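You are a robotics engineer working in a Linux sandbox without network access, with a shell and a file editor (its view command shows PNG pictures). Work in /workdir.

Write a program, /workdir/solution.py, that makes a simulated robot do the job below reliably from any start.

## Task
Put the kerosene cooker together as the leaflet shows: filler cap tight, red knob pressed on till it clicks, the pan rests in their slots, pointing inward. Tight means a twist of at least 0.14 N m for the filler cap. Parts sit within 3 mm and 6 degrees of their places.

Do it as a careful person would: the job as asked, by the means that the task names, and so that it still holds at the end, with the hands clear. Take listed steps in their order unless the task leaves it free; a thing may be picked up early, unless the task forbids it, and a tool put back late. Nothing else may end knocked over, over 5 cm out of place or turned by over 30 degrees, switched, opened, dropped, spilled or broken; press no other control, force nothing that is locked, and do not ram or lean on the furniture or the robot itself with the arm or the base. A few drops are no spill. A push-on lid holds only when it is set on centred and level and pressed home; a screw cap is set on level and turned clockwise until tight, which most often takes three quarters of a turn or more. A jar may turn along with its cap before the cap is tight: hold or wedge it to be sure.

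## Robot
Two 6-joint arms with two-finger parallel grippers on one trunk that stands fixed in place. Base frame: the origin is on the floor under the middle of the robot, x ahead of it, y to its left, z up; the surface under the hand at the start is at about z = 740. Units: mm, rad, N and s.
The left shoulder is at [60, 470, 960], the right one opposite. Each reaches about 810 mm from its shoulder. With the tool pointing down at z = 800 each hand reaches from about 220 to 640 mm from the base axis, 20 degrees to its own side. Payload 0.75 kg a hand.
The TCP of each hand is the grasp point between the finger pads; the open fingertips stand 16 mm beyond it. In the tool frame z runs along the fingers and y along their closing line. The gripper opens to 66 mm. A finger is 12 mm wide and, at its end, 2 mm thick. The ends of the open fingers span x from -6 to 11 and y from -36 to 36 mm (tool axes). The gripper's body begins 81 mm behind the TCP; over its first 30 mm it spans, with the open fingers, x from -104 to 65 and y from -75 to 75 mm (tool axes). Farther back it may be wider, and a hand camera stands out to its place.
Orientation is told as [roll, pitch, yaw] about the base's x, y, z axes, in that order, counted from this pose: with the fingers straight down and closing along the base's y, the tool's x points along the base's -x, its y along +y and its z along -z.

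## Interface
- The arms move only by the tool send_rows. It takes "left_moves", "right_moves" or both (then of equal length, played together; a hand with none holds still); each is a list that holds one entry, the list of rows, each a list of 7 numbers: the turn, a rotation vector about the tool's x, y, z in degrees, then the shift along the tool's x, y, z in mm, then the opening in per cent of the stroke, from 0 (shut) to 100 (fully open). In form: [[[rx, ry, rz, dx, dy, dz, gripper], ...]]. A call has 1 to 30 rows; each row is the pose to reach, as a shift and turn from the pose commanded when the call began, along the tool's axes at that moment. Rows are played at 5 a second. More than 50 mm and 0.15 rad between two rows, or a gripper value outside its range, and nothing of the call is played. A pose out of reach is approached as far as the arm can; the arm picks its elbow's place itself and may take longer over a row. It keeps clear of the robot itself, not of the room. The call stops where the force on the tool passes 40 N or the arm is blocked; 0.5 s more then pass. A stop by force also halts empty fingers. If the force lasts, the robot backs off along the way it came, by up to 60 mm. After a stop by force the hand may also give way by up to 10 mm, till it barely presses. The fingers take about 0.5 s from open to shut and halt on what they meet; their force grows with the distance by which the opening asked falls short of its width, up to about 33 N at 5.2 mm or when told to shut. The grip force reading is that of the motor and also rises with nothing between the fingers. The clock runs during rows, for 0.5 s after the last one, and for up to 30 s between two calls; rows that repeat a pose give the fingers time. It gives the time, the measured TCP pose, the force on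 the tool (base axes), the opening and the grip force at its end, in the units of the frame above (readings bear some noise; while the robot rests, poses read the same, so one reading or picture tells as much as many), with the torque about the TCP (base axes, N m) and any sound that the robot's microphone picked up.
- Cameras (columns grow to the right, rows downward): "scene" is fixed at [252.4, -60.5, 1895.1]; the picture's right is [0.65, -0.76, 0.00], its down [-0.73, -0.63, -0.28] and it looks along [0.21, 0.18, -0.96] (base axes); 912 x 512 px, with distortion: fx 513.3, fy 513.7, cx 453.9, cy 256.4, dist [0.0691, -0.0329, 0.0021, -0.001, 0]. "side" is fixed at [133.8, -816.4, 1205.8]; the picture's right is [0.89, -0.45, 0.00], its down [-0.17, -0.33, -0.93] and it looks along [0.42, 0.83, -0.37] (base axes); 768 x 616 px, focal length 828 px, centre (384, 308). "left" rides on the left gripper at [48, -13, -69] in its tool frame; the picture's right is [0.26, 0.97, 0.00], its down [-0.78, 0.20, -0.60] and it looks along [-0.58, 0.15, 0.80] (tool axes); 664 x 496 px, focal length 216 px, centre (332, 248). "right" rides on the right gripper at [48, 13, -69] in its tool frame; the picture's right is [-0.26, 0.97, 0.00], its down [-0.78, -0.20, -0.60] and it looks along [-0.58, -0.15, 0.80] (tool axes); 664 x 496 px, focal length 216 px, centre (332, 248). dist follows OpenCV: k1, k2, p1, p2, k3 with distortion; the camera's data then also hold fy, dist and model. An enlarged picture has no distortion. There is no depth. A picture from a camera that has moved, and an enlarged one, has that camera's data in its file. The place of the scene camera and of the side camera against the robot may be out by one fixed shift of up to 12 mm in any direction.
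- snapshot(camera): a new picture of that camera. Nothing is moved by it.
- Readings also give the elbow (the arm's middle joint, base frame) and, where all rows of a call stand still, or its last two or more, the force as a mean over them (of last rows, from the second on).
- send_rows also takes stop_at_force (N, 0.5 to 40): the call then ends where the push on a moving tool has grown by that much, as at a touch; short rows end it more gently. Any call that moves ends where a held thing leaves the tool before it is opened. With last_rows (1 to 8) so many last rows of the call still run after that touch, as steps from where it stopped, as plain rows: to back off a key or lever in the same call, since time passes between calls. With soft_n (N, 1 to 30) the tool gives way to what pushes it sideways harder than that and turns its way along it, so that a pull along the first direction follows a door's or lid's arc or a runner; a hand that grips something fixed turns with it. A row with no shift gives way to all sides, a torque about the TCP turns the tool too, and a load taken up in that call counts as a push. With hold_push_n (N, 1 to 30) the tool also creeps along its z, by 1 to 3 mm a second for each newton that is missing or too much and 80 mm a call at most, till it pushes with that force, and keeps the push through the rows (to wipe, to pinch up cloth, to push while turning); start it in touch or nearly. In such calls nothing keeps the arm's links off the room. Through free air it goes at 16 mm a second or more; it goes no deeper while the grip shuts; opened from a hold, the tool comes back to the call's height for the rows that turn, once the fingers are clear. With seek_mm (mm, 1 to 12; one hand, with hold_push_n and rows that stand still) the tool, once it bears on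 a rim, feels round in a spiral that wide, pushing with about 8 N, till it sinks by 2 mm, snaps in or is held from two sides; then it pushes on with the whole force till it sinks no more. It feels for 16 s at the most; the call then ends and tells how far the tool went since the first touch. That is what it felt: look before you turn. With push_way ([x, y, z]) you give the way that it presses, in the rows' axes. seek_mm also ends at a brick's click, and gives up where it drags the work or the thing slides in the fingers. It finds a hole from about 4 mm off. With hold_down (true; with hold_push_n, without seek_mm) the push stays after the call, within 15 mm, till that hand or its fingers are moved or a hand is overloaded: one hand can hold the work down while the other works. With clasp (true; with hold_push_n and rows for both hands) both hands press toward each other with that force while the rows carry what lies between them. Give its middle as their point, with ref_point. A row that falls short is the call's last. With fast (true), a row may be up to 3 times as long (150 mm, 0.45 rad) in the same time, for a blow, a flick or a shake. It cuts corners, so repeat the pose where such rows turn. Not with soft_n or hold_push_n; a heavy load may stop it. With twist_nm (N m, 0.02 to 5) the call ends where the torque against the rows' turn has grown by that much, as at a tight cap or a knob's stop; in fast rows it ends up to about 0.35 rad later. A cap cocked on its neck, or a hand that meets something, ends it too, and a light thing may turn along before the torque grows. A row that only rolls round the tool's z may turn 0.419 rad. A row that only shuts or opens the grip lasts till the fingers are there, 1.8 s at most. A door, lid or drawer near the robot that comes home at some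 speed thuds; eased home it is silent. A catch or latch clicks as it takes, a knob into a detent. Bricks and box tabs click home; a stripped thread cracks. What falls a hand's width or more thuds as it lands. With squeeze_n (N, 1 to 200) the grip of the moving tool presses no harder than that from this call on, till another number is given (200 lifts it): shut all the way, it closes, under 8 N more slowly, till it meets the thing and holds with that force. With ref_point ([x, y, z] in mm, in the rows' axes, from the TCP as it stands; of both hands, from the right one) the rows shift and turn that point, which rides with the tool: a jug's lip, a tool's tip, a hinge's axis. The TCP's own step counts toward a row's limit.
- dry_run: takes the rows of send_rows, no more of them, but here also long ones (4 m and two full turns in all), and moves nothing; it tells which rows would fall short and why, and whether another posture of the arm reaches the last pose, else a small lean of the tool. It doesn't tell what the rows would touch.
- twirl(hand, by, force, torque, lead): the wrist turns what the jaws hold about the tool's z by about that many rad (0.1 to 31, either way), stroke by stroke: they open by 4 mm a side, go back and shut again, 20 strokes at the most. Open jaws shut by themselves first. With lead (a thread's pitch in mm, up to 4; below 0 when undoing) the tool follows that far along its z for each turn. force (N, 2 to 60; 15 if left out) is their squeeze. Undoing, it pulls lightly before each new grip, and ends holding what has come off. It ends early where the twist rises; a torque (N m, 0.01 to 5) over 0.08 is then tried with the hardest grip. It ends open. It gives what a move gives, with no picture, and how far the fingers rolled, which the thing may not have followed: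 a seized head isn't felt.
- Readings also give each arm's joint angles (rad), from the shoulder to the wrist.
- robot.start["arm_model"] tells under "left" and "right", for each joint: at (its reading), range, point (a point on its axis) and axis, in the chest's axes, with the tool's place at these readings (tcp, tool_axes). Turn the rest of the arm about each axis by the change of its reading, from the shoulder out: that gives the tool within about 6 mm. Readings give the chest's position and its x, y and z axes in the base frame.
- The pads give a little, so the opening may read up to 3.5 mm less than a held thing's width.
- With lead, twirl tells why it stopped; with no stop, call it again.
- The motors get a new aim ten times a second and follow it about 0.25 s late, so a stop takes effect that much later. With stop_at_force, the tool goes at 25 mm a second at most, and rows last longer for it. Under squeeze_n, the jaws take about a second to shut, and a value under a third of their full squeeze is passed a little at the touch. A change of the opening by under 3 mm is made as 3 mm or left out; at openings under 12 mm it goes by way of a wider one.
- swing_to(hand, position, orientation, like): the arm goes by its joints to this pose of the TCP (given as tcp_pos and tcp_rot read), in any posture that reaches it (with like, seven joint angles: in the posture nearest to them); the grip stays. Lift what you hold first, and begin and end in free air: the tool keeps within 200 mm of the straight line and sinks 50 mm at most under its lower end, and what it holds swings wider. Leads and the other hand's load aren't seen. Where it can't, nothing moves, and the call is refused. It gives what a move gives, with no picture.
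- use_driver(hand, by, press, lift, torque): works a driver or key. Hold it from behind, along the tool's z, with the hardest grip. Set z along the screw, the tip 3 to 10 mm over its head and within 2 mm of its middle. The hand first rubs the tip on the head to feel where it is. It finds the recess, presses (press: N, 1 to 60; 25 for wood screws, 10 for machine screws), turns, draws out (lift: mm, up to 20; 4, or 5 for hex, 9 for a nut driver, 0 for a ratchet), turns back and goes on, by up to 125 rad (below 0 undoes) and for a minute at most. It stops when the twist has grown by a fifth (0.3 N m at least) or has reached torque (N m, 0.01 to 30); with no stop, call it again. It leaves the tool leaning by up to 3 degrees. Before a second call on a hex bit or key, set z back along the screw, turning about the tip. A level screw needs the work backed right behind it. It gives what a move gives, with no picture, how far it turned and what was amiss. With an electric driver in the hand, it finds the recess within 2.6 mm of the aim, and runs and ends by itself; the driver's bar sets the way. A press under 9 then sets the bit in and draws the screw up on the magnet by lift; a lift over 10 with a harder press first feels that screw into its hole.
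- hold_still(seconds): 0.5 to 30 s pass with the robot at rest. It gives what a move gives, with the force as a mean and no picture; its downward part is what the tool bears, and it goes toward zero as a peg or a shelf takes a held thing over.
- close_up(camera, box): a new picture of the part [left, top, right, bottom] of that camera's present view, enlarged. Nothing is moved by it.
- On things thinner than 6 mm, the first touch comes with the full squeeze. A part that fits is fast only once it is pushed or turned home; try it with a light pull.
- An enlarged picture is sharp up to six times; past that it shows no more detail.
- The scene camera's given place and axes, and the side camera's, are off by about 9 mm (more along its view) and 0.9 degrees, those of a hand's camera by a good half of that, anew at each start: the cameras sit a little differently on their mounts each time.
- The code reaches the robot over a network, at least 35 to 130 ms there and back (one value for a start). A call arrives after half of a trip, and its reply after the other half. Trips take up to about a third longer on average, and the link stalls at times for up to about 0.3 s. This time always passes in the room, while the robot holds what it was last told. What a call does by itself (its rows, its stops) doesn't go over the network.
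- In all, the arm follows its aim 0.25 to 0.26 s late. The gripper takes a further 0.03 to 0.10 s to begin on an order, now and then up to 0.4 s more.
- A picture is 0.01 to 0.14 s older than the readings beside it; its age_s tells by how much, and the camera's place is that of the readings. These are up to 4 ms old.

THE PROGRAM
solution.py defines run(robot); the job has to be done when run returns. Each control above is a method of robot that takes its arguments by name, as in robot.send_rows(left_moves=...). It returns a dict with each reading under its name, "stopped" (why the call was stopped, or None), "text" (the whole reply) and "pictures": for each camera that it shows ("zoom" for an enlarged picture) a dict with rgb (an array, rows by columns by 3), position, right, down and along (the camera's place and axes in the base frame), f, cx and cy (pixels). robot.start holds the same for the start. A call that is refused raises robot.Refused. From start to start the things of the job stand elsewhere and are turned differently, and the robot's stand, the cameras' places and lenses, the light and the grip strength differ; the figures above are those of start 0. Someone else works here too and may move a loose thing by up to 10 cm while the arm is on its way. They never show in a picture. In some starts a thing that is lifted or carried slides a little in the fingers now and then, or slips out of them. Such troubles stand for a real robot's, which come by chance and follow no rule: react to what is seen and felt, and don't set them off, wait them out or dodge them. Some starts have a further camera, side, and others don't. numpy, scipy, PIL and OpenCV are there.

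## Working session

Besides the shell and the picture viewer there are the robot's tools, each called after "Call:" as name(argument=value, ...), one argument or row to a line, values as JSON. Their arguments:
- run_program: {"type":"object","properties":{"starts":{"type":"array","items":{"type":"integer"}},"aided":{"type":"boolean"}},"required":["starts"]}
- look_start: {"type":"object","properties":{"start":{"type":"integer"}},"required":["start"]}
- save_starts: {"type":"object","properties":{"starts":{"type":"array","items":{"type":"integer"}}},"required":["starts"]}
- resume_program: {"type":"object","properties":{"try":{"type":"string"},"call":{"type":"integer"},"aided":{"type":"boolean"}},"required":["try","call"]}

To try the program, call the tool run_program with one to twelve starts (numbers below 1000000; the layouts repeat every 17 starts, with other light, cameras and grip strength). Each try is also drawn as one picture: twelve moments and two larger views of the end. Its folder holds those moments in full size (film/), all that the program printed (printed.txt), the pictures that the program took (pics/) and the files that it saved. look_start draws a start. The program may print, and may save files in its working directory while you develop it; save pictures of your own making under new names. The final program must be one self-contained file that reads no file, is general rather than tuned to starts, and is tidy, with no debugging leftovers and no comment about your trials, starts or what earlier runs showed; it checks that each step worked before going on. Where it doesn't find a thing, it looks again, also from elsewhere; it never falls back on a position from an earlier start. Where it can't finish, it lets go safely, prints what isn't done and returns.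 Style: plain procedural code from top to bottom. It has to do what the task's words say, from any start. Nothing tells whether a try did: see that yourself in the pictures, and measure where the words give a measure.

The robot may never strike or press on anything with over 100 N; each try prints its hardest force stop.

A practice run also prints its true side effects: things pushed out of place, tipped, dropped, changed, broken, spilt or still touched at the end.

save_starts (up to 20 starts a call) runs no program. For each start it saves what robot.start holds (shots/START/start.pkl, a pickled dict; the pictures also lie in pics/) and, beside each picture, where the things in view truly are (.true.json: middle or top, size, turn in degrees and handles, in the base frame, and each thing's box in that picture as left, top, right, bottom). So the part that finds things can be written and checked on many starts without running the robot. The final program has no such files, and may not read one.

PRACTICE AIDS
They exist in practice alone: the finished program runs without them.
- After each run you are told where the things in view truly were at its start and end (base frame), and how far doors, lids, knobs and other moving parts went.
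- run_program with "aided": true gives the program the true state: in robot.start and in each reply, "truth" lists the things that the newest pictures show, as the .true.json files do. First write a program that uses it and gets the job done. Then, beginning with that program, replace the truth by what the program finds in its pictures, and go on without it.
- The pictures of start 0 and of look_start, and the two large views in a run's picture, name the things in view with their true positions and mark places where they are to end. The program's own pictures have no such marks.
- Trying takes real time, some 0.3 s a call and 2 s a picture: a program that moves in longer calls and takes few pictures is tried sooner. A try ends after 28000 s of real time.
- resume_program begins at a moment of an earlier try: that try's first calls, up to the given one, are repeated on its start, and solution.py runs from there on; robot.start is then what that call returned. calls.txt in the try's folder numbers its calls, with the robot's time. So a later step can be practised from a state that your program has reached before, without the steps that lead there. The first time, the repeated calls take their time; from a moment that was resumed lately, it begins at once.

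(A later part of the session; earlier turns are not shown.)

```bash
cd /workdir; cat src/f_look.py src/h_work.py
```

```text
# ---------------------------------------------------------------- looking with a hand camera

PADS = (2.3, 0, 11)
WELL_FITTED = 0.85


def finger_bodies(arm):
    return [(FINGERS[side], arm["mount"] @ shift(0, side * arm["width"] / 2)) for side in (-1, 1)]


def held_bodies(arm):
    return [(LOOSE_SHAPES[arm["holds"]["kind"]], arm["mount"] @ arm["holds"]["grip"])] if arm["holds"] else []


def view_of(arm):
    return arm["mount"] @ inv(tool_pose(arm))


def find_fingers(job, arm, picture):
    """Learn from the empty fingers how the camera sits on the hand, if they show better than they did so far."""
    result = fit(picture, finger_bodies(arm), bodies_of(standing(job), view_of(arm)), arm["mount"] @ shift(z=-70), spread(0.5, 5))
    say("fingers", result["share"], result["step"] * (57, 57, 57, 1, 1, 1))  # DEBUG
    if result["share"].min() > arm["fitted"]:
        arm["mount"], arm["fitted"] = result["change"] @ arm["mount"], result["share"].min()


def squared(grip, planned):
    """The grip, less what the pads do not allow: from the planned one it can only turn about their closing line and shift across it."""
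    pads = shift(*PADS)
    return pads @ pose_of(step_of(inv(pads) @ grip @ inv(planned) @ pads) * (0, 1, 0, 1, 0, 1)) @ inv(pads) @ planned


def find_grip(job, arm, picture):
    """Learn how the part sits in the fingers: about as before, or, where that fits clearly better, slid down."""
    thing, others, pivot = arm["holds"], finger_bodies(arm) + bodies_of(standing(job), view_of(arm)), arm["mount"] @ shift(*PADS)
    down, tried = np.r_[0, 0, 0, 8 * tool_pose(arm)[2, :3]], []
    for bonus, grip, prior in ((0.05, thing["grip"], spread((1.5, 3, 2), (1.5, 0.7, 1.5)) / (10 if thing["fitted"] else 1)),
                               (0, squared(thing["grip"], thing["planned"]), spread((1, 5, 1.5), (1.5, 0.7, 1.5)) + np.outer(down, down))):
        body = arm["mount"] @ grip
        result = fit(picture, [(LOOSE_SHAPES[thing["kind"]], body)], others, pivot, prior)
        tried.append((result["score"] + bonus, result["score"], inv(arm["mount"]) @ result["change"] @ body))
    _, score, grip = max(tried, key=lambda item: item[0])
    say("grip %.2f %.2f" % (tried[0][1], tried[1][1]), step_of(inv(shift(*PADS)) @ grip @ inv(thing["grip"]) @ shift(*PADS)) * (57, 57, 57, 1, 1, 1))  # DEBUG
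    if score < 0.3:
        thing["fitted"] = None
        raise Trouble(f"the {thing['name']} is not seen in the fingers")
    thing["grip"], thing["fitted"] = grip, score


def locate(job, arm, picture, things, looseness):
    """Fit things to the picture, and share the mismatch between the arm's errors and the first thing's place."""
    basis, view = error_basis(arm, arm["joints"]), view_of(arm)
    carry = carry_of(inv(tool_pose(arm)) @ shift(*things[0]["pose"][:3, 3]))
    doubt = arm["doubt"] + np.diag(np.r_[0.0003 * FIXED_ERRORS ** 2, 0.3 * LOCAL_ERRORS ** 2])
    prior = basis @ doubt @ basis.T + carry @ looseness @ carry.T
    others = finger_bodies(arm) + held_bodies(arm) + bodies_of(standing(job, but=things), view)
    result = fit(picture, bodies_of(things, view), others, arm["mount"], prior)
    say(things[0]["name"], len(things), "%.2f %d" % (result["score"], result["length"].sum()), result["step"] * (57, 57, 57, 1, 1, 1))  # DEBUG
    if result["score"] < 0.3 or result["length"].sum() < 40:
        return False
    pull, link = np.linalg.solve(prior, result["step"]), doubt @ basis.T
    arm["errors"] = arm["errors"] - link @ pull
    doubt = doubt - link @ np.linalg.solve(np.eye(6) + result["gained"] @ prior, result["gained"]) @ link.T
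    arm["doubt"] = (doubt + doubt.T) / 2
    step, pose = looseness @ carry.T @ pull, things[0]["pose"]
    put(job, things[0], shift(*pose[:3, 3]) @ pose_of(step) @ frame(pose[:3, :3]))
    return True


def look(job, arm, target=None, doubtful=()):
    """Take a picture and learn from it where the hand is, how it holds its part and where the target stands."""
    picture = picture_of(job["robot"].snapshot(camera=arm["hand"])["pictures"][arm["hand"]])
    say("\nlook", job["robot"].n)  # DEBUG
    kept = kept_errors(arm, arm["joints"])
    arm["errors"], arm["looked from"] = arm["errors"] * kept, arm["joints"]
    arm["doubt"] = arm["doubt"] * np.outer(kept, kept) + np.diag((1 - kept ** 2) * np.r_[FIXED_ERRORS, LOCAL_ERRORS] ** 2)
    if arm["holds"] and arm["holds"]["fitted"] is not None:
        find_grip(job, arm, picture)
    if not arm["holds"] and arm["fitted"] < WELL_FITTED:
        find_fingers(job, arm, picture)
    group = [thing for thing in with_mounted(job, target) if not among(thing, doubtful)] if target else []
    landmarks = standing(job, but=[*group, *doubtful])
    if landmarks:
        locate(job, arm, picture, landmarks, spread(0, 0))
    remember(job, arm, picture)  # DEBUG
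    if target:
        turn = target["kind"] in NOT_ROUND and not (target["kind"] == "ring" and arm["holds"])
        if not any(locate(job, arm, picture, group, spread((0, 0, turn * mm), (mm, mm, 0))) for mm in (2, 10)):
            raise Trouble(f"the {target['name']} is not where it was")
    remember(job, arm, picture)  # DEBUG
    return picture


def measure(job, arm, picture, thing):
    """Where a part that stands on the tank truly is, or None if it is not seen there."""
    view = view_of(arm)
    body = view @ thing["pose"]
    others = finger_bodies(arm) + held_bodies(arm) + bodies_of(standing(job, but=[thing]), view)
    prior = spread((2, 2, 3 * (thing["kind"] in NOT_ROUND)), (1.5, 1.5, 3))
    for looseness, least in ((1, 0.3), (16, 0.4)):
        result = fit(picture, [(SHAPES[thing["kind"]], body)], others, body, looseness * prior)
        say("measure %.2f %d" % (result["score"], result["length"].sum()), result["step"] * (57, 57, 57, 1, 1, 1))  # DEBUG
        if result["score"] > least:
            return inv(view) @ result["change"] @ body
    return None


# ---------------------------------------------------------------- taking and setting down

def goal_of(arm, target, offset, height):
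    """The tool's pose at which it, or the part that it holds, is at an offset from the target, and raised by the height."""
    pose = shift(z=height) @ (target["pose"] @ offset if target else offset)
    return pose @ inv(arm["holds"]["grip"]) if arm["holds"] else pose


def working_point(arm):
    return arm["holds"]["grip"][:3, 3] if arm["holds"] else PADS


def align(job, arm, target, offset, height, mm):
    """Move, look and correct till the hand is that near to its goal."""
    for attempt in range(6):
        settle(job, arm, goal_of(arm, target, offset, height), 0.8 * mm, working_point(arm))
        look(job, arm, target)
        miss, angle = miss_of(arm, goal_of(arm, target, offset, height), working_point(arm))
        say("miss", miss, "%.1f" % np.degrees(angle))  # DEBUG
        if norm(miss * (1, 1, 0.5)) < mm * (1 + attempt / 4) and angle < 0.015 * (1 + mm):
            return
    raise Trouble(f"the {arm['hand']} hand does not come to its place")


def take(job, arm, thing, grip):
    """Close the fingers on a thing, with the tool at this pose in the thing's frame."""
    _, width, opening = HOLDS[thing["kind"]]
    aslant = thing["kind"] == "lying drum" or lean(thing["pose"]) > 0.1
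    ready, rise = (grip @ shift(z=-30), 0) if aslant else (grip, rise_of(thing["kind"]) + 10)
    park_arms(job, but=arm)
    travel(job, arm, goal_of(arm, thing, ready, rise + 30), opening)
    look(job, arm, thing)
    align(job, arm, thing, ready, rise, min((opening - width) / 4, 3))
    align(job, arm, thing, grip, 0, 1.6)
    set_opening(job, arm, 0)
    say("width", arm["width"])  # DEBUG
    if not holds_firmly(arm, thing):
        raise Trouble(f"the fingers missed the {thing['name']}")


def holds_firmly(arm, thing):
    width = HOLDS[thing["kind"]][1]
    return max(width - 5, 0.3) < arm["width"] < width + 4


def pick_up(job, thing, plan):
    arm, turn = plan["arm"], inv(thing["pose"]) @ plan["start"]
    take(job, arm, thing, turn @ plan["grip"])
    thing["planned"], thing["fitted"], thing["seat"], arm["holds"] = inv(plan["grip"]), 0, None, thing
    thing["grip"] = squared(inv(tool_pose(arm)) @ thing["pose"] @ turn, thing["planned"])
    glide(job, arm, shift(z=rise_of(thing["kind"]) + 10) @ tool_pose(arm), 8)
    look(job, arm)


def release(job, arm, opening, kind):
    """Open the fingers where they are, and rise above the kind of thing that they held."""
    drive(job, arm, [arm["joints"]])
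    set_opening(job, arm, opening)
    glide(job, arm, lifted(arm, tool_pose(arm), rise_of(kind) + 12), 8)


def set_down(job, arm, spot):
    """Stand the held part on the table."""
    thing, kind = arm["holds"], arm["holds"]["kind"]
    travel(job, arm, goal_of(arm, None, spot, 45))
    look(job, arm)
    align(job, arm, None, spot, 20 if thing["fitted"] is None else 12, 4)
    creep(job, arm, goal_of(arm, None, spot, -2), working_point(arm), 4)
    pose, thing["grip"], arm["holds"] = tool_pose(arm) @ thing["grip"], None, None
    if lean(spot) > 1:
        pose, thing["kind"] = pose @ SHAPES[kind]["tip"], FALLEN[kind][0]
        suspect(thing)
    thing["pose"] = on_table(*pose[:2, 3], heading(pose))
    release(job, arm, HOLDS[kind][2], thing["kind"])
    look(job, arm, thing)


def move_part(job, thing, plan):
    """Take a part to another spot on the table."""
    if not np.isfinite(plan["cost"]):
        raise Trouble(f"there is no way to move the {thing['name']}")
    say("\n==== move", thing["name"], thing["kind"], plan["arm"]["hand"], plan["goal"][:2, 3], "%.1f" % plan["cost"], "lean %.0f" % np.degrees(lean(plan["goal"])), "tilt %.0f" % np.degrees(np.arccos(min(1, -plan["grip"][2, 2]))))  # DEBUG
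    if thing["grip"] is None:
        pick_up(job, thing, plan)
    set_down(job, plan["arm"], plan["goal"])


def drag_tank(job, drag):
    """Clear the way, then draw the tank along by a post, turning the hand as the tank turns."""
    tank, arm, grip = job["things"]["tank"], drag["arm"], drag["grip"]
    way = np.vstack([columns_of([dict(tank, pose=pose)]) for pose in drag["passed"]])
    for thing in drag["blockers"]:
        inspect(job, thing)
        plan = plan_aside(job, thing, nearest_arm(job, thing["pose"][:3, 3])["shoulder"], 430, way)
        if not np.isfinite(plan["cost"]):
            thing["toll"] += 6
            return
        move_part(job, thing, plan)
    say("\n==== drag", arm["hand"], np.round(drag["way"]), drag["passed"][-1][:2, 3])  # DEBUG
    take(job, arm, tank, grip)
    goal, sag = flat(moved(drag["passed"][-1] @ grip, PADS)), arm["sag"]
    for _ in range(int(abs(drag["way"]) / 12) + 5):
        pads = flat(moved(tool_pose(arm), PADS))
        if abs(goal - pads) < 8 or abs(pads - flat(moved(tank["pose"] @ grip, PADS))) > 7:
            break
        step = (goal - pads) * min(20 / abs(goal - pads), 1)
        glide(job, arm, towed_pose(tank["pose"], drag["post"], step) @ grip, 8)
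        put(job, tank, towed_pose(tank["pose"], drag["post"], flat(moved(tool_pose(arm), PADS)) - pads))
        look(job, arm, tank)
        say("at", tank["pose"][:2, 3], "%.0f" % np.degrees(heading(tank["pose"])), step_of(inv(tank["pose"] @ grip) @ tool_pose(arm)) * (57, 57, 57, 1, 1, 1), arm["width"])  # DEBUG
    arm["sag"] = sag
    release(job, arm, HOLDS["tank"][2], "tank")
    look(job, arm, tank)
```

```bash
cd /workdir; cat src/g_plan.py
```

```text
# ---------------------------------------------------------------- room to move

def box_points(outline, half_width, pitch=15):
    """Points on the faces of a prism, from its outline in the tool's x and z."""
    ring = np.vstack([np.linspace(a, b, int(norm(np.subtract(a, b)) / pitch) + 1, endpoint=False)
                      for a, b in zip(outline, outline[1:] + outline[:1])])
    return np.array([(x, y, z) for x, z in ring for y in np.linspace(-half_width, half_width, int(2 * half_width / pitch) + 2)])


HAND_POINTS = np.vstack([
    box_points(oblong(-22, 22, -100, -70), 76), box_points(oblong(22, 36, -101, -94), 60),
    box_points(oblong(-26, 24, -215, -100), 24, 20), box_points(oblong(43, 67, -94, -70), 25),
    box_points([(-104, -100), (-26, -112), (-26, -148), (-114, -126)], 31)])
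FINGER_POINTS = np.array([(x, y, z) for z, x0, x1, y1 in ((16, -2.4, 7.5, 1.7), (4, -6, 10, 6.6), (-10, -11, 13, 12.4),
                                                           (-25, -15, 16, 18.5), (-44, -23, 31, 28), (-60, -23, 30, 28))
                          for x in (x0, (x0 + x1) / 2, x1) for y in (y1 / 6, y1)])
COLUMNS = {kind: [(0, 0, FOOTPRINTS[kind], 2 * SHAPES[kind]["middle"][2])] for kind in SHAPES}
COLUMNS["ring"] = [(0, 0, 97, 13)]
COLUMNS["rest"] = [(x, 0, 7, 35) for x in np.linspace(-26, 26, 6)]
COLUMNS["tank"] = [(0, 0, 117, 48), (0, 0, 52, 90), (*NECK, 13, 82), (*PIN, 4, 74), (*PIN, 14, 61), (118, 0, 10, 61)] + [
    (95 * np.cos(a), 95 * np.sin(a), 11, 177) for a in np.radians(POSTS)]


def columns_of(things):
    """Upright columns that cover the things: x, y, radius and the height of the top."""
    columns = [(*moved(thing["pose"], (x, y, 0))[:2], radius, thing["pose"][2, 3] + top + radius * np.sin(lean(thing["pose"])))
               for thing in things for x, y, radius, top in COLUMNS[thing["kind"]]]
    return np.reshape(columns, (-1, 4))


def clearance(arm, tools, opening, columns, carried=np.zeros((0, 3))):
    """For a stack of tool poses, how far hand, forearm and carried points stay from columns, table, leaflet and stand."""
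    fingers = np.vstack([(FINGER_POINTS + (0, opening / 2, 0)) * (1, side, 1) for side in (-1, 1)])
    points = np.vstack([fingers, carried, HAND_POINTS]) @ tools[:, :3, :3].transpose(0, 2, 1) + tools[:, None, :3, 3]
    wrists = tools[:, :3, 3] - arm["links"][2] * tools[:, :3, 2]
    back = unit(arm["shoulder"] - wrists)
    forearm = [wrists + along * back + aside * np.cross(back, UP) - (0, 0, 35 - along / 8)
               for along in range(0, 280, 20) for aside in (-30, -10, 10, 30)]
    x, y, z = np.concatenate([points, np.stack(forearm, 1)], 1).T
    room = np.minimum(off_leaflet(x, y, z), np.maximum(x - 185, z - 845))
    room[len(fingers):] = np.minimum(room, z - TABLE)[len(fingers):]
    for middle_x, middle_y, radius, top in columns:
        room = np.minimum(room, np.maximum(np.hypot(x - middle_x, y - middle_y) - radius, z - top))
    return room.min(0)


def lifted(arm, pose, height):
    """The pose raised by so much, and leaning toward the shoulder or away from it as little as the joints ask."""
    axis, leans = unit(np.cross(pose[:3, 3] - arm["shoulder"], UP)), np.radians(np.arange(-60, 61, 2))
    poses = np.tile(shift(z=height) @ pose, (len(leans), 1, 1))
    poses[:, :3, :3] = rotation(np.outer(leans, axis)) @ pose[:3, :3]
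    joints = true_joints(arm, poses)
    return poses[np.argmin(abs(joints - np.clip(joints, LOWEST, HIGHEST))[:, 1:5].sum(1) + 0.05 * abs(leans))]


def slid_by(thing):
    """How far a held part has sunk in the fingers."""
    return moved(inv(thing["grip"]), PADS)[2] - HOLDS[thing["kind"]][0][2]


def travel(job, arm, goal, opening=None, watchful=False):
    """Go up, across above everything, and down to the goal, with a new opening from the top on.

    If watchful, a part that has slid on the way up is not taken across.
    """
    start, columns = tool_pose(arm), columns_of(standing(job))
    carried = moved(arm["holds"]["grip"], SHAPES[arm["holds"]["kind"]]["corners"][::3]) if arm["holds"] else np.zeros((0, 3))
    for height in np.arange(max(start[2, 3], goal[2, 3]), 1200, 15):
        first, last = [true_joints(arm, lifted(arm, pose, height - pose[2, 3])) for pose in (start, goal)]
        count = int(abs((last - first) * (16, 12, 12, 8, 8, 8)).max()) + 2
        across = [shift(*arm["errors"][18:21]) @ chain(arm, joints)[6] for joints in np.linspace(first, last, count)]
        fine = np.array([pose for a, b in zip(across, across[1:]) for pose in [a] + between(a, b, 15)])
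        if clearance(arm, fine, max(arm["opening"], opening or 0), columns, carried).min() > 28:
            break
    up, down = [[lifted(arm, pose, rise) for rise in np.arange(height - pose[2, 3], 0, -25)[1:]] + [lifted(arm, pose, 0)]
                for pose in (start, goal)]
    for leg in np.array_split([lifted(arm, start, 0)] * (not up[1:]) + up[-2::-1], 2 if watchful and up[2:] else 1):
        drive(job, arm, [reading_for(arm, pose) for pose in leg])
        if watchful:
            look(job, arm)
            say("slid %.1f" % slid_by(arm["holds"]))  # DEBUG
            if slid_by(arm["holds"]) > 4:
                raise Trouble(f"the {arm['holds']['name']} slides in the fingers")
    arm["opening"] = opening or arm["opening"]
    drive(job, arm, [reading_for(arm, pose) for pose in across + down])


def park(job, arm):
    """Take the arm out of the other's way and out of the scene camera's view."""
    side = np.sign(arm["shoulder"][1])
    goal = shift(300, 660 * side, 1070) @ spin(0.67 * side) @ spin(np.pi, (0, 1, 0))
    if norm(tool_pose(arm)[:3, 3] - goal[:3, 3]) > 60:
        travel(job, arm, goal)


def park_arms(job, but=None):
    for arm in job["arms"].values():
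        if arm is not but:
            park(job, arm)


def nearest_arm(job, place):
    return min(job["arms"].values(), key=lambda arm: norm(arm["shoulder"] - place))


def viewpoint(job, arm, thing, turn, least=90):
    """The lowest pose of the tool, turned aside by so much, from which its camera has a free view of a thing."""
    middle = moved(thing["pose"], SHAPES[thing["kind"]]["middle"])
    beside = shift(*middle) @ spin(np.angle(flat(middle - arm["shoulder"])) + turn) @ shift(-35) @ spin(np.pi, (0, 1, 0))
    for height in range(least, 270, 20):
        tool = lifted(arm, beside, height)
        view = arm["mount"] @ inv(tool)
        sight = moved(view, [middle])
        if (cast(bodies_of(standing(job, but=[thing]), view), unit(sight))[0][0] > norm(sight)
                and clearance(arm, tool[None], 66, columns_of(standing(job)))[0] > 25):
            break
    return tool


def guesses_for(thing):
    """The ways in which a part may lie where it was found: kind, pose, and how loosely that holds. The ring may lean on something."""
    if thing["kind"] == "ring":
        tilts = [spin(tilt, (np.cos(way), np.sin(way), 0)) for tilt in (0.2, 0.55) for way in np.radians(range(0, 360, 45))]
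        return [("ring", on_table(*thing["pose"][:2, 3], heading(thing["pose"])) @ shift(z=94 * np.sin(lean(tilt))) @ tilt,
                 spread((7, 7, 15), (10, 10, 12))) for tilt in tilts]
    return [(kind, thing["pose"] @ spin(np.radians(angle)), spread((0, 0, 12 * (kind in OBLONG)), (7, 7, 1.5)))
            for kind in thing["may be"] for angle in range(0, 360, 30 if kind in OBLONG else 360)]


def inspect(job, thing):
    """Where it is in doubt how a part lies on the table, look from two sides; the guess that explains most edges wins."""
    if thing["seat"] is not None or not thing["in doubt"]:
        return
    arm, guesses, gains, fits = nearest_arm(job, thing["pose"][:3, 3]), guesses_for(thing), 0, []
    park_arms(job, but=arm)
    for turn in (-0.75, 0.75):
        travel(job, arm, viewpoint(job, arm, thing, turn, 170 if thing["kind"] == "ring" else 90), 66)
        picture, view = look(job, arm, doubtful=[thing]), view_of(arm)
        others = finger_bodies(arm) + bodies_of(standing(job, but=[thing]), view)
        fits.append([fit(picture, [(SHAPES[kind], view @ pose)], others, view @ pose, prior) for kind, pose, prior in guesses])
        gains += np.array([result["length"].sum() * (result["score"] - 0.4) for result in fits[-1]])
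    kind, pose, _ = guesses[gains.argmax()]
    best = max((results[gains.argmax()] for results in fits), key=lambda result: result["score"] * result["length"].sum())
    say("\nINSPECT", thing["name"], kind, "%.2f" % best["score"], best["step"] * (57, 57, 57, 1, 1, 1), "lean %.0f" % np.degrees(lean(pose @ pose_of(best["step"]))), [(guesses[i][0], int(i), round(gains[i])) for i in np.argsort(-gains)[:4]])  # DEBUG
    if best["score"] < (0.36 if "sleeve" in kind else 0.5):
        job["false finds"].append(pose[:2, 3])
        thing["pose"] = None
        raise Trouble(f"the {thing['name']} is not where it seemed to be")
    thing["kind"], thing["may be"], thing["in doubt"] = kind, [kind], False
    thing["pose"] = pose @ pose_of(best["step"] * (1, 1, 1, 1, 1, kind == "ring"))


def survey(job):
    """Find anew every thing that is in no hand, with the scene camera."""
    park_arms(job)
    picture = enlarged_picture(job, "scene", job["scene"])
    known = [(thing, thing["pose"]) for thing in standing(job) if thing["kind"] != "tank" and thing["seat"] is None]
    tank = job["things"]["tank"]["pose"]
    for thing in job["things"].values():
        thing["pose"] = None
    find_top(job, picture)
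    find_tank(job, picture, ALL_TURNS if tank is None else heading(tank) + ALL_TURNS / 4)
    for thing, pose in known:
        if judge(job, picture, model_of(job, thing), pose, spread((0, 0, 1), (2, 2, 0)))[0] > 0.25:
            thing["pose"] = pose
    for thing in missing_parts(job) if job["scene"] is not None else ():
        suspect(thing)
    find_missing(job, picture)
    job["scene"] = picture["view"]


def search_from_above(job):
    """Sweep the table with the hand cameras till every thing is found, and the fingers have shown well against it."""
    for arm in job["arms"].values():
        side = np.sign(arm["shoulder"][1])
        for x, y, yaw in ((400, 380, 0.2), (290, 330, 0.3), (450, 170, 0.5), (260, 100, 0.6)):
            lacking = missing_parts(job) or job["things"]["tank"]["pose"] is None
            if lacking or arm["fitted"] < WELL_FITTED:
                travel(job, arm, shift(x, side * y, 1000) @ spin(-side * yaw) @ spin(np.pi, (0, 1, 0)), 44)
                look(job, arm)
            if lacking:
                find_missing(job, dict(enlarged_picture(job, arm["hand"], view_of(arm)), fingers=finger_bodies(arm)))
        park(job, arm)


# ---------------------------------------------------------------- choosing grips and routes
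# For each kind: the point between the pads in the part's frame, the width there, and the opening to come and go with.

HOLDS = {"cap": ((0, 0, 11), 34, 50), "knob": ((0, 0, 14), 22, 38), "narrow sleeve": ((0, 0, 55), 40, 58),
         "spreader": ((0, 0, 18.5), 13, 32), "wide sleeve": ((0, 0, 51), 58, 66), "drum": ((0, 46.6, 64), 3, 17),
         "ring": ((0, 70, 7.5), 48, 64), "rest": ((6, 0, 22), 10, 40), "tank": ((95, 0, 135), 17.6, 40),
         "lying cap": ((2, 0, 17), 34, 50), "upturned cap": ((0, 0, 10.5), 34, 50), "lying knob": ((2, 0, 10.5), 21, 38),
         "upturned knob": ((0, 0, 11), 21, 38), "lying narrow sleeve": ((15, 0, 20), 40, 58), "lying wide sleeve": ((14, 0, 29), 58, 66),
         "lying drum": ((29, 46.4, 44), 3, 20), "upended rest": ((2, 0, 25), 10, 34), "left-side rest": ((-9, 0, 9), 35, 52),
         "right-side rest": ((-9, 0, 9), 35, 52)}

# For each kind: its seat on what bears it, and the heights above that seat at which it meets something on its way in.
SEATS = {"cap": shift(*NECK, 72), "knob": shift(*PIN, 62), "narrow sleeve": shift(z=79), "spreader": shift(z=68),
         "wide sleeve": shift(z=79), "drum": shift(z=79), "ring": shift(z=165), "rest": shift(59, 0, 4)}
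ENTRIES = {"cap": (10,), "knob": (12,), "narrow sleeve": (11,), "spreader": (7,), "wide sleeve": (92, 7), "drum": (92, 7),
           "ring": (12,), "rest": (14,)}
MARGINS = np.array([0.1, 0.05, 0.05, 0.1, 0.1, 0.15])


def grip_at(kind, place, flip, tilt):
    """The tool's pose in the part's frame: at a place round it, turned, and tilted about the closing line."""
    pads = (1.2, 0, 11) if kind == "cap" else PADS
    return spin(place) @ shift(*HOLDS[kind][0]) @ spin(flip) @ spin(np.pi + tilt, (0, 1, 0)) @ inv(shift(*pads))


def grips_for(kind):
    limit = {"ring": 24, "drum": 32, "tank": 40}.get(kind, 56 if kind in FALLEN else 48)
    tilts, places = np.radians(range(-limit, limit + 1, 8)), np.radians({"ring": range(0, 120, 10), "tank": POSTS}.get(kind, [0]))
    flips = (0, np.pi) if kind in (*NOT_ROUND, *FALLEN, "drum") else (0,)
    grips = np.array([grip_at(kind, place, flip, tilt) for place in places for flip in flips for tilt in tilts])
    return grips[grips[:, 0, 2] < -0.7] if kind == "lying drum" else grips


def same_poses(kind, pose):
    """The poses at which the part looks as it does at this one."""
    step = 120 if kind == "ring" else 15 if kind not in OBLONG else 180 if kind.endswith(("sleeve", "drum")) else 360
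    return np.array([pose @ spin(np.radians(angle)) for angle in range(0, 360, step)])


def starts_for(thing):
    """The poses in which a part may be taken, with their costs; a rest turns between the fingers when they close on it askew."""
    if thing["kind"] != "rest" or thing["seat"] is not None:
        return same_poses(thing["kind"], thing["pose"]), 0.0
    middle, skews = shift(*HOLDS["rest"][0]), np.radians([0, -15, 15, -30, 30, -42, 42])
    return np.array([thing["pose"] @ middle @ spin(skew) @ inv(middle) for skew in skews]), 4 * abs(skews)[:, None]


def seats_for(job, thing):
    """The poses at which the part may be put on."""
    things, kind, base = job["things"], thing["upright"], bearer_of(job, thing)["pose"]
    if kind == "cap":
        return base @ np.array([SEATS[kind], SEATS[kind] @ spin(np.pi)])
    if kind == "rest":
        slots = [base @ spin(angle) @ SEATS[kind] for angle in np.radians(SLOTS)]
        taken = [other["pose"] for other in things.values() if other["kind"] == kind and other["done"]]
        return np.array([slot for slot in slots if all(norm(slot - pose) > 30 for pose in taken)])
    return same_poses(kind, (things["narrow sleeve"]["pose"] if kind == "spreader" else base) @ SEATS[kind])


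def rise_of(kind):
    """How far the hand has to rise from its grip till the fingertips are above the part."""
    return 2 * SHAPES[kind]["middle"][2] - HOLDS[kind][0][2] + 7


def grip_costs(job, arm, thing, poses, grips, entry=0):
    """For each pose of a part and each grip, how awkward it is to work there; infinite where it cannot be done."""
    kind, tools = thing["kind"], (poses[:, None] @ grips).reshape(-1, 4, 4)
    joints = np.stack([true_joints(arm, shift(z=height) @ tools) for height in (0, max(rise_of(kind), entry) + 12)])
    spare = np.minimum(joints - LOWEST, HIGHEST - joints).min(0)
    tilt = np.arccos(np.clip(-tools[:, 2, 2], -1, 1))
    costs = 2 * tilt + 0.1 * abs(joints[0, :, 5]) + 4 * np.maximum(0.4 - spare[:, 2], 0)
    margin = max(1 - 0.4 * job["caution"], 0.2) if thing["grip"] is None else -0.3
    costs[(spare < margin * MARGINS).any(1) | (tilt > (0.1 if entry and kind == "cap" else 1))] = np.inf
    fine, columns = np.flatnonzero(np.isfinite(costs)), columns_of(standing(job, but=with_mounted(job, thing)))
    for some in np.array_split(fine, len(fine) // 200 + 1) if len(fine) else ():
        room = clearance(arm, tools[some], HOLDS[kind][2], columns)
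        costs[some] += np.where(room > 2 * margin, 10 / (abs(room) + 2), np.inf)
    return costs.reshape(len(poses), len(grips))


def plan_move(job, thing, goals, entry=0, extra=0.0):
    """The cheapest way to take a part to one of the goals, which may have extra costs."""
    plans = []
    for arm in job["arms"].values():
        if thing["grip"] is None:
            grips, (starts, skewed) = grips_for(thing["kind"]), starts_for(thing)
            taking = grip_costs(job, arm, thing, starts, grips) + skewed
        else:
            grips, starts = inv(thing["grip"])[None], [None]
            taking = np.array([[0 if arm["holds"] is thing else np.inf]])
        usable = np.flatnonzero(np.isfinite(taking.min(0)))
        if len(usable) and len(goals):
            costs = taking.min(0)[usable] + grip_costs(job, arm, thing, goals, grips[usable], entry) + np.reshape(extra, (-1, 1))
            goal, grip = np.unravel_index(costs.argmin(), costs.shape)
            plans.append({"cost": costs.min(), "arm": arm, "start": starts[taking[:, usable[grip]].argmin()],
                          "grip": grips[usable[grip]], "goal": goals[goal]})
    return min(plans, key=lambda plan: plan["cost"], default={"cost": np.inf})


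def slots_in_reach(job, ring):
    """Whether the pan rests can be put into a ring at this pose."""
    slots = np.array([ring @ spin(angle) @ SEATS["rest"] for angle in np.radians(SLOTS)])
    costs = [grip_costs(job, arm, new_thing("rest"), slots, grips_for("rest"), ENTRIES["rest"][0]) for arm in job["arms"].values()]
    return np.isfinite(costs).any((0, 2)).all()


def free_spots(job, thing, avoid=()):
    """Poses on the table, twelve at each place, where the part is clear of all things and of the columns to avoid."""
    grid = table_grid()[32:-32:12, ::10].reshape(-1, 3)
    size, room = FOOTPRINTS[thing["kind"]], off_leaflet(*grid.T)
    for x, y, radius, _ in [*columns_of(standing(job, but=[thing])), *avoid]:
        room = np.minimum(room, norm(grid[:, :2] - (x, y), axis=1) - radius)
    near = np.min([norm(grid[:, :2] - arm["shoulder"][:2], axis=1) for arm in job["arms"].values()], 0) < 620
    places = grid[near & (room > size + 28) & (inside_top(job, grid) > max(size + 8, 45)), :2]
    return np.reshape([on_table(*place, yaw) for place in places for yaw in np.radians(range(0, 360, 30))], (-1, 4, 4))


def plan_hand_over(job, thing, goals, kind):
    """The cheapest way to set a part down, as it lies or turned into the given kind, where a hand can take it anew.

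    That next grip is to serve for the goals, or else to slant enough for another quarter turn.
    """
    then = thing if kind == thing["kind"] else dict(thing, kind=kind)
    spots = free_spots(job, then)
    grips, onward = grips_for(kind), np.full(len(spots), np.inf)
    for arm in job["arms"].values():
        leaving = (np.where(grips[:, 0, 2] < -0.6, 0, np.inf) if kind in FALLEN
                   else grip_costs(job, arm, then, goals, grips, ENTRIES[kind][0]).min(0))
        if then is not thing and kind not in FALLEN:
            leaving = np.minimum(leaving, 6)
        usable = np.isfinite(leaving)
        if usable.any() and len(spots):
            onward = np.minimum(onward, (grip_costs(job, arm, then, spots, grips[usable]) + leaving[usable]).min(1))
    if kind not in NOT_ROUND:
        onward = np.repeat(onward.reshape(-1, 12).min(1), 12)
    if then is not thing:
        spots = spots @ inv(SHAPES[thing["kind"]]["tip"])
    return plan_move(job, thing, spots[np.isfinite(onward)], extra=onward[np.isfinite(onward)])


def plan_aside(job, thing, place, distance, avoid=()):
    """The cheapest way to set a part down on a free spot at about this distance from a place."""
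    spots = free_spots(job, thing, avoid)
    extra = abs(norm(spots[:, :2, 3] - place[:2], axis=1) - distance) / 80
    near = extra < extra.min(initial=9) + 3
    return plan_move(job, thing, spots[near], extra=extra[near])


# ---------------------------------------------------------------- choosing where the tank is to stand
# Here places and directions on the table are complex numbers.

TRAIL = 190.0
EASY_REACH = {"cap": 520, "knob": 560, "ring": 530, "rest": 505}


def flat(point):
    return point[0] + 1j * point[1]


def stance_of(pose):
    return flat(pose[:, 3]), flat(pose[:, 0])


def towed(middle, facing, post, way):
    """Where the tank ends when the post at this angle is drawn along a straight way; it trails behind like a cart."""
    out = facing * np.exp(1j * post)
    off = np.angle(out * np.conj(way))
    turn = np.exp(1j * (2 * np.arctan(np.tan(off / 2) * np.exp(-abs(way) / TRAIL)) - off))
    return middle + way + HOLDS["tank"][0][0] * out * (1 - turn), facing * turn


def towed_pose(pose, post, way):
    middle, facing = towed(*stance_of(pose), post, way)
    return on_table(middle.real, middle.imag, np.angle(facing))


def strain(job, parts, middle, facing, caution):
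    """How hard it is to put these parts on a tank that stands so; a drag counts about 1.

    With caution, the seats are to be nearer, and the tank is to leave more room round the first part.
    """
    total = caution * (parts[0]["seat"] is None) * np.maximum(250 - abs(middle - flat(parts[0]["pose"][:, 3])), 0) / 60
    for thing in parts:
        kind, costs = thing["upright"], []
        seat = middle + facing * {"cap": flat(NECK), "knob": flat(PIN)}.get(kind, 0)
        for arm in job["arms"].values():
            shoulder = flat(arm["shoulder"])
            away = thing["pose"] is not None and abs(flat(thing["pose"][:, 3]) - shoulder) > (570 if kind == "cap" else 660)
            beyond = np.maximum(abs(seat - shoulder) - EASY_REACH.get(kind, 560) + 25 * caution, 0)
            handing = (20 if kind == "ring" else 2.5) * (1 + 2 * caution)
            costs.append((beyond / 35) ** 3 * (1 if kind in ("cap", "knob") else 0.4) + away * handing)
        total = total + np.min(costs, 0)
    return total


def drags_from(job, middle, facing, loose):
    """All drags from this stance: post, way, stance reached, cost, and which of the loose things are in the way."""
    post, off, length = [grid.ravel() for grid in np.meshgrid(np.radians(POSTS), np.radians(range(-120, 121, 20)), range(40, 290, 30))]
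    way = length * facing * np.exp(1j * (post + off))
    middles, facings = towed(middle, facing, post, way * np.linspace(0, 1, 7)[:, None])
    wrists = middles[::3] + facings[::3] * np.exp(1j * post) * np.reshape((95, 140, 185), (3, 1, 1))
    spans = np.array([abs(wrists - flat(arm["shoulder"])) for arm in job["arms"].values()])
    overhang = np.maximum(117 - inside_top(job, np.stack([middles[-1].real, middles[-1].imag], -1)), 0)
    fine = ((spans > 270) & (spans < 550)).all(2).any((0, 1)) & (overhang <= 35 * job["things"]["knob"]["done"]) & (middles[-1].real < 590)
    middles, facings, length = middles[:, fine, None], facings[:, fine, None], length[fine]
    spots, sizes = np.array([flat(thing["pose"][:, 3]) for thing in loose]), [FOOTPRINTS[thing["kind"]] for thing in loose]
    gaps = np.minimum(abs(middles - spots) - 117, abs(middles + facings * PIN[0] - spots) - 12) - sizes
    in_way = gaps[1:].min(0) < np.minimum(14 + length[:, None] / 15, gaps[0] - 1)
    costs = 0.7 + length / 300 + (off[fine] / 2) ** 2 + overhang[fine] / 12
    return post[fine], way[fine], middles[-1, :, 0], facings[-1, :, 0], costs, in_way


def grip_for_drag(job, post, way):
    """The arm and the grip on this post that serve best all along the way, and the poses that the tank passes."""
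    tank = job["things"]["tank"]
    passed = np.array([towed_pose(tank["pose"], post, way * part) for part in np.linspace(0, 1, 9)])
    grips = np.split(grips_for("tank"), 3)[np.argmin(abs(np.radians(POSTS) - post))]
    costs = np.array([grip_costs(job, arm, tank, passed[::4], grips).sum(0) for arm in job["arms"].values()])
    hand, grip = np.unravel_index(costs.argmin(), costs.shape)
    return {"cost": costs.min(), "arm": job["arms"][HANDS[hand]], "grip": grips[grip], "post": post, "way": way, "passed": passed}


def plan_drag(job, parts, caution):
    """The first of the drags that bring the tank within reach for these parts at the least cost; None where it is best left."""
    tank = job["things"]["tank"]
    loose = standing(job, but=with_mounted(job, tank))
    tolls = np.array([thing["toll"] for thing in loose])
    queue, cheapest = [(0, 0, *stance_of(tank["pose"]), np.zeros(len(loose), bool), None)], {}
    best, best_drag, count = strain(job, parts, *stance_of(tank["pose"]), caution) - 0.6, None, 0
    while queue and queue[0][0] < best:
        cost, _, middle, facing, cleared, first = heappop(queue)
        total = cost + strain(job, parts, middle, facing, caution)
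        if first and total < best and np.isfinite(grip_for_drag(job, *first[:2])["cost"]):
            best, best_drag = total, first
        posts, ways, middles, facings, costs, in_way = drags_from(job, middle, facing, loose)
        costs = cost + costs + (in_way & ~cleared) @ tolls
        for i in np.flatnonzero(costs < best):
            cell = (middles[i].real // 30, middles[i].imag // 30, np.angle(facings[i]) // 0.3)
            if costs[i] < cheapest.get(cell, np.inf) - 0.1:
                cheapest[cell], count = costs[i], count + 1
                heappush(queue, (costs[i], count, middles[i], facings[i], cleared | in_way[i], first or (posts[i], ways[i], in_way[i])))
    say("\ndrag total %.1f" % best, count)  # DEBUG
    if best_drag is None:
        return None
    return dict(grip_for_drag(job, *best_drag[:2]), blockers=[thing for thing, hit in zip(loose, best_drag[2]) if hit])
```

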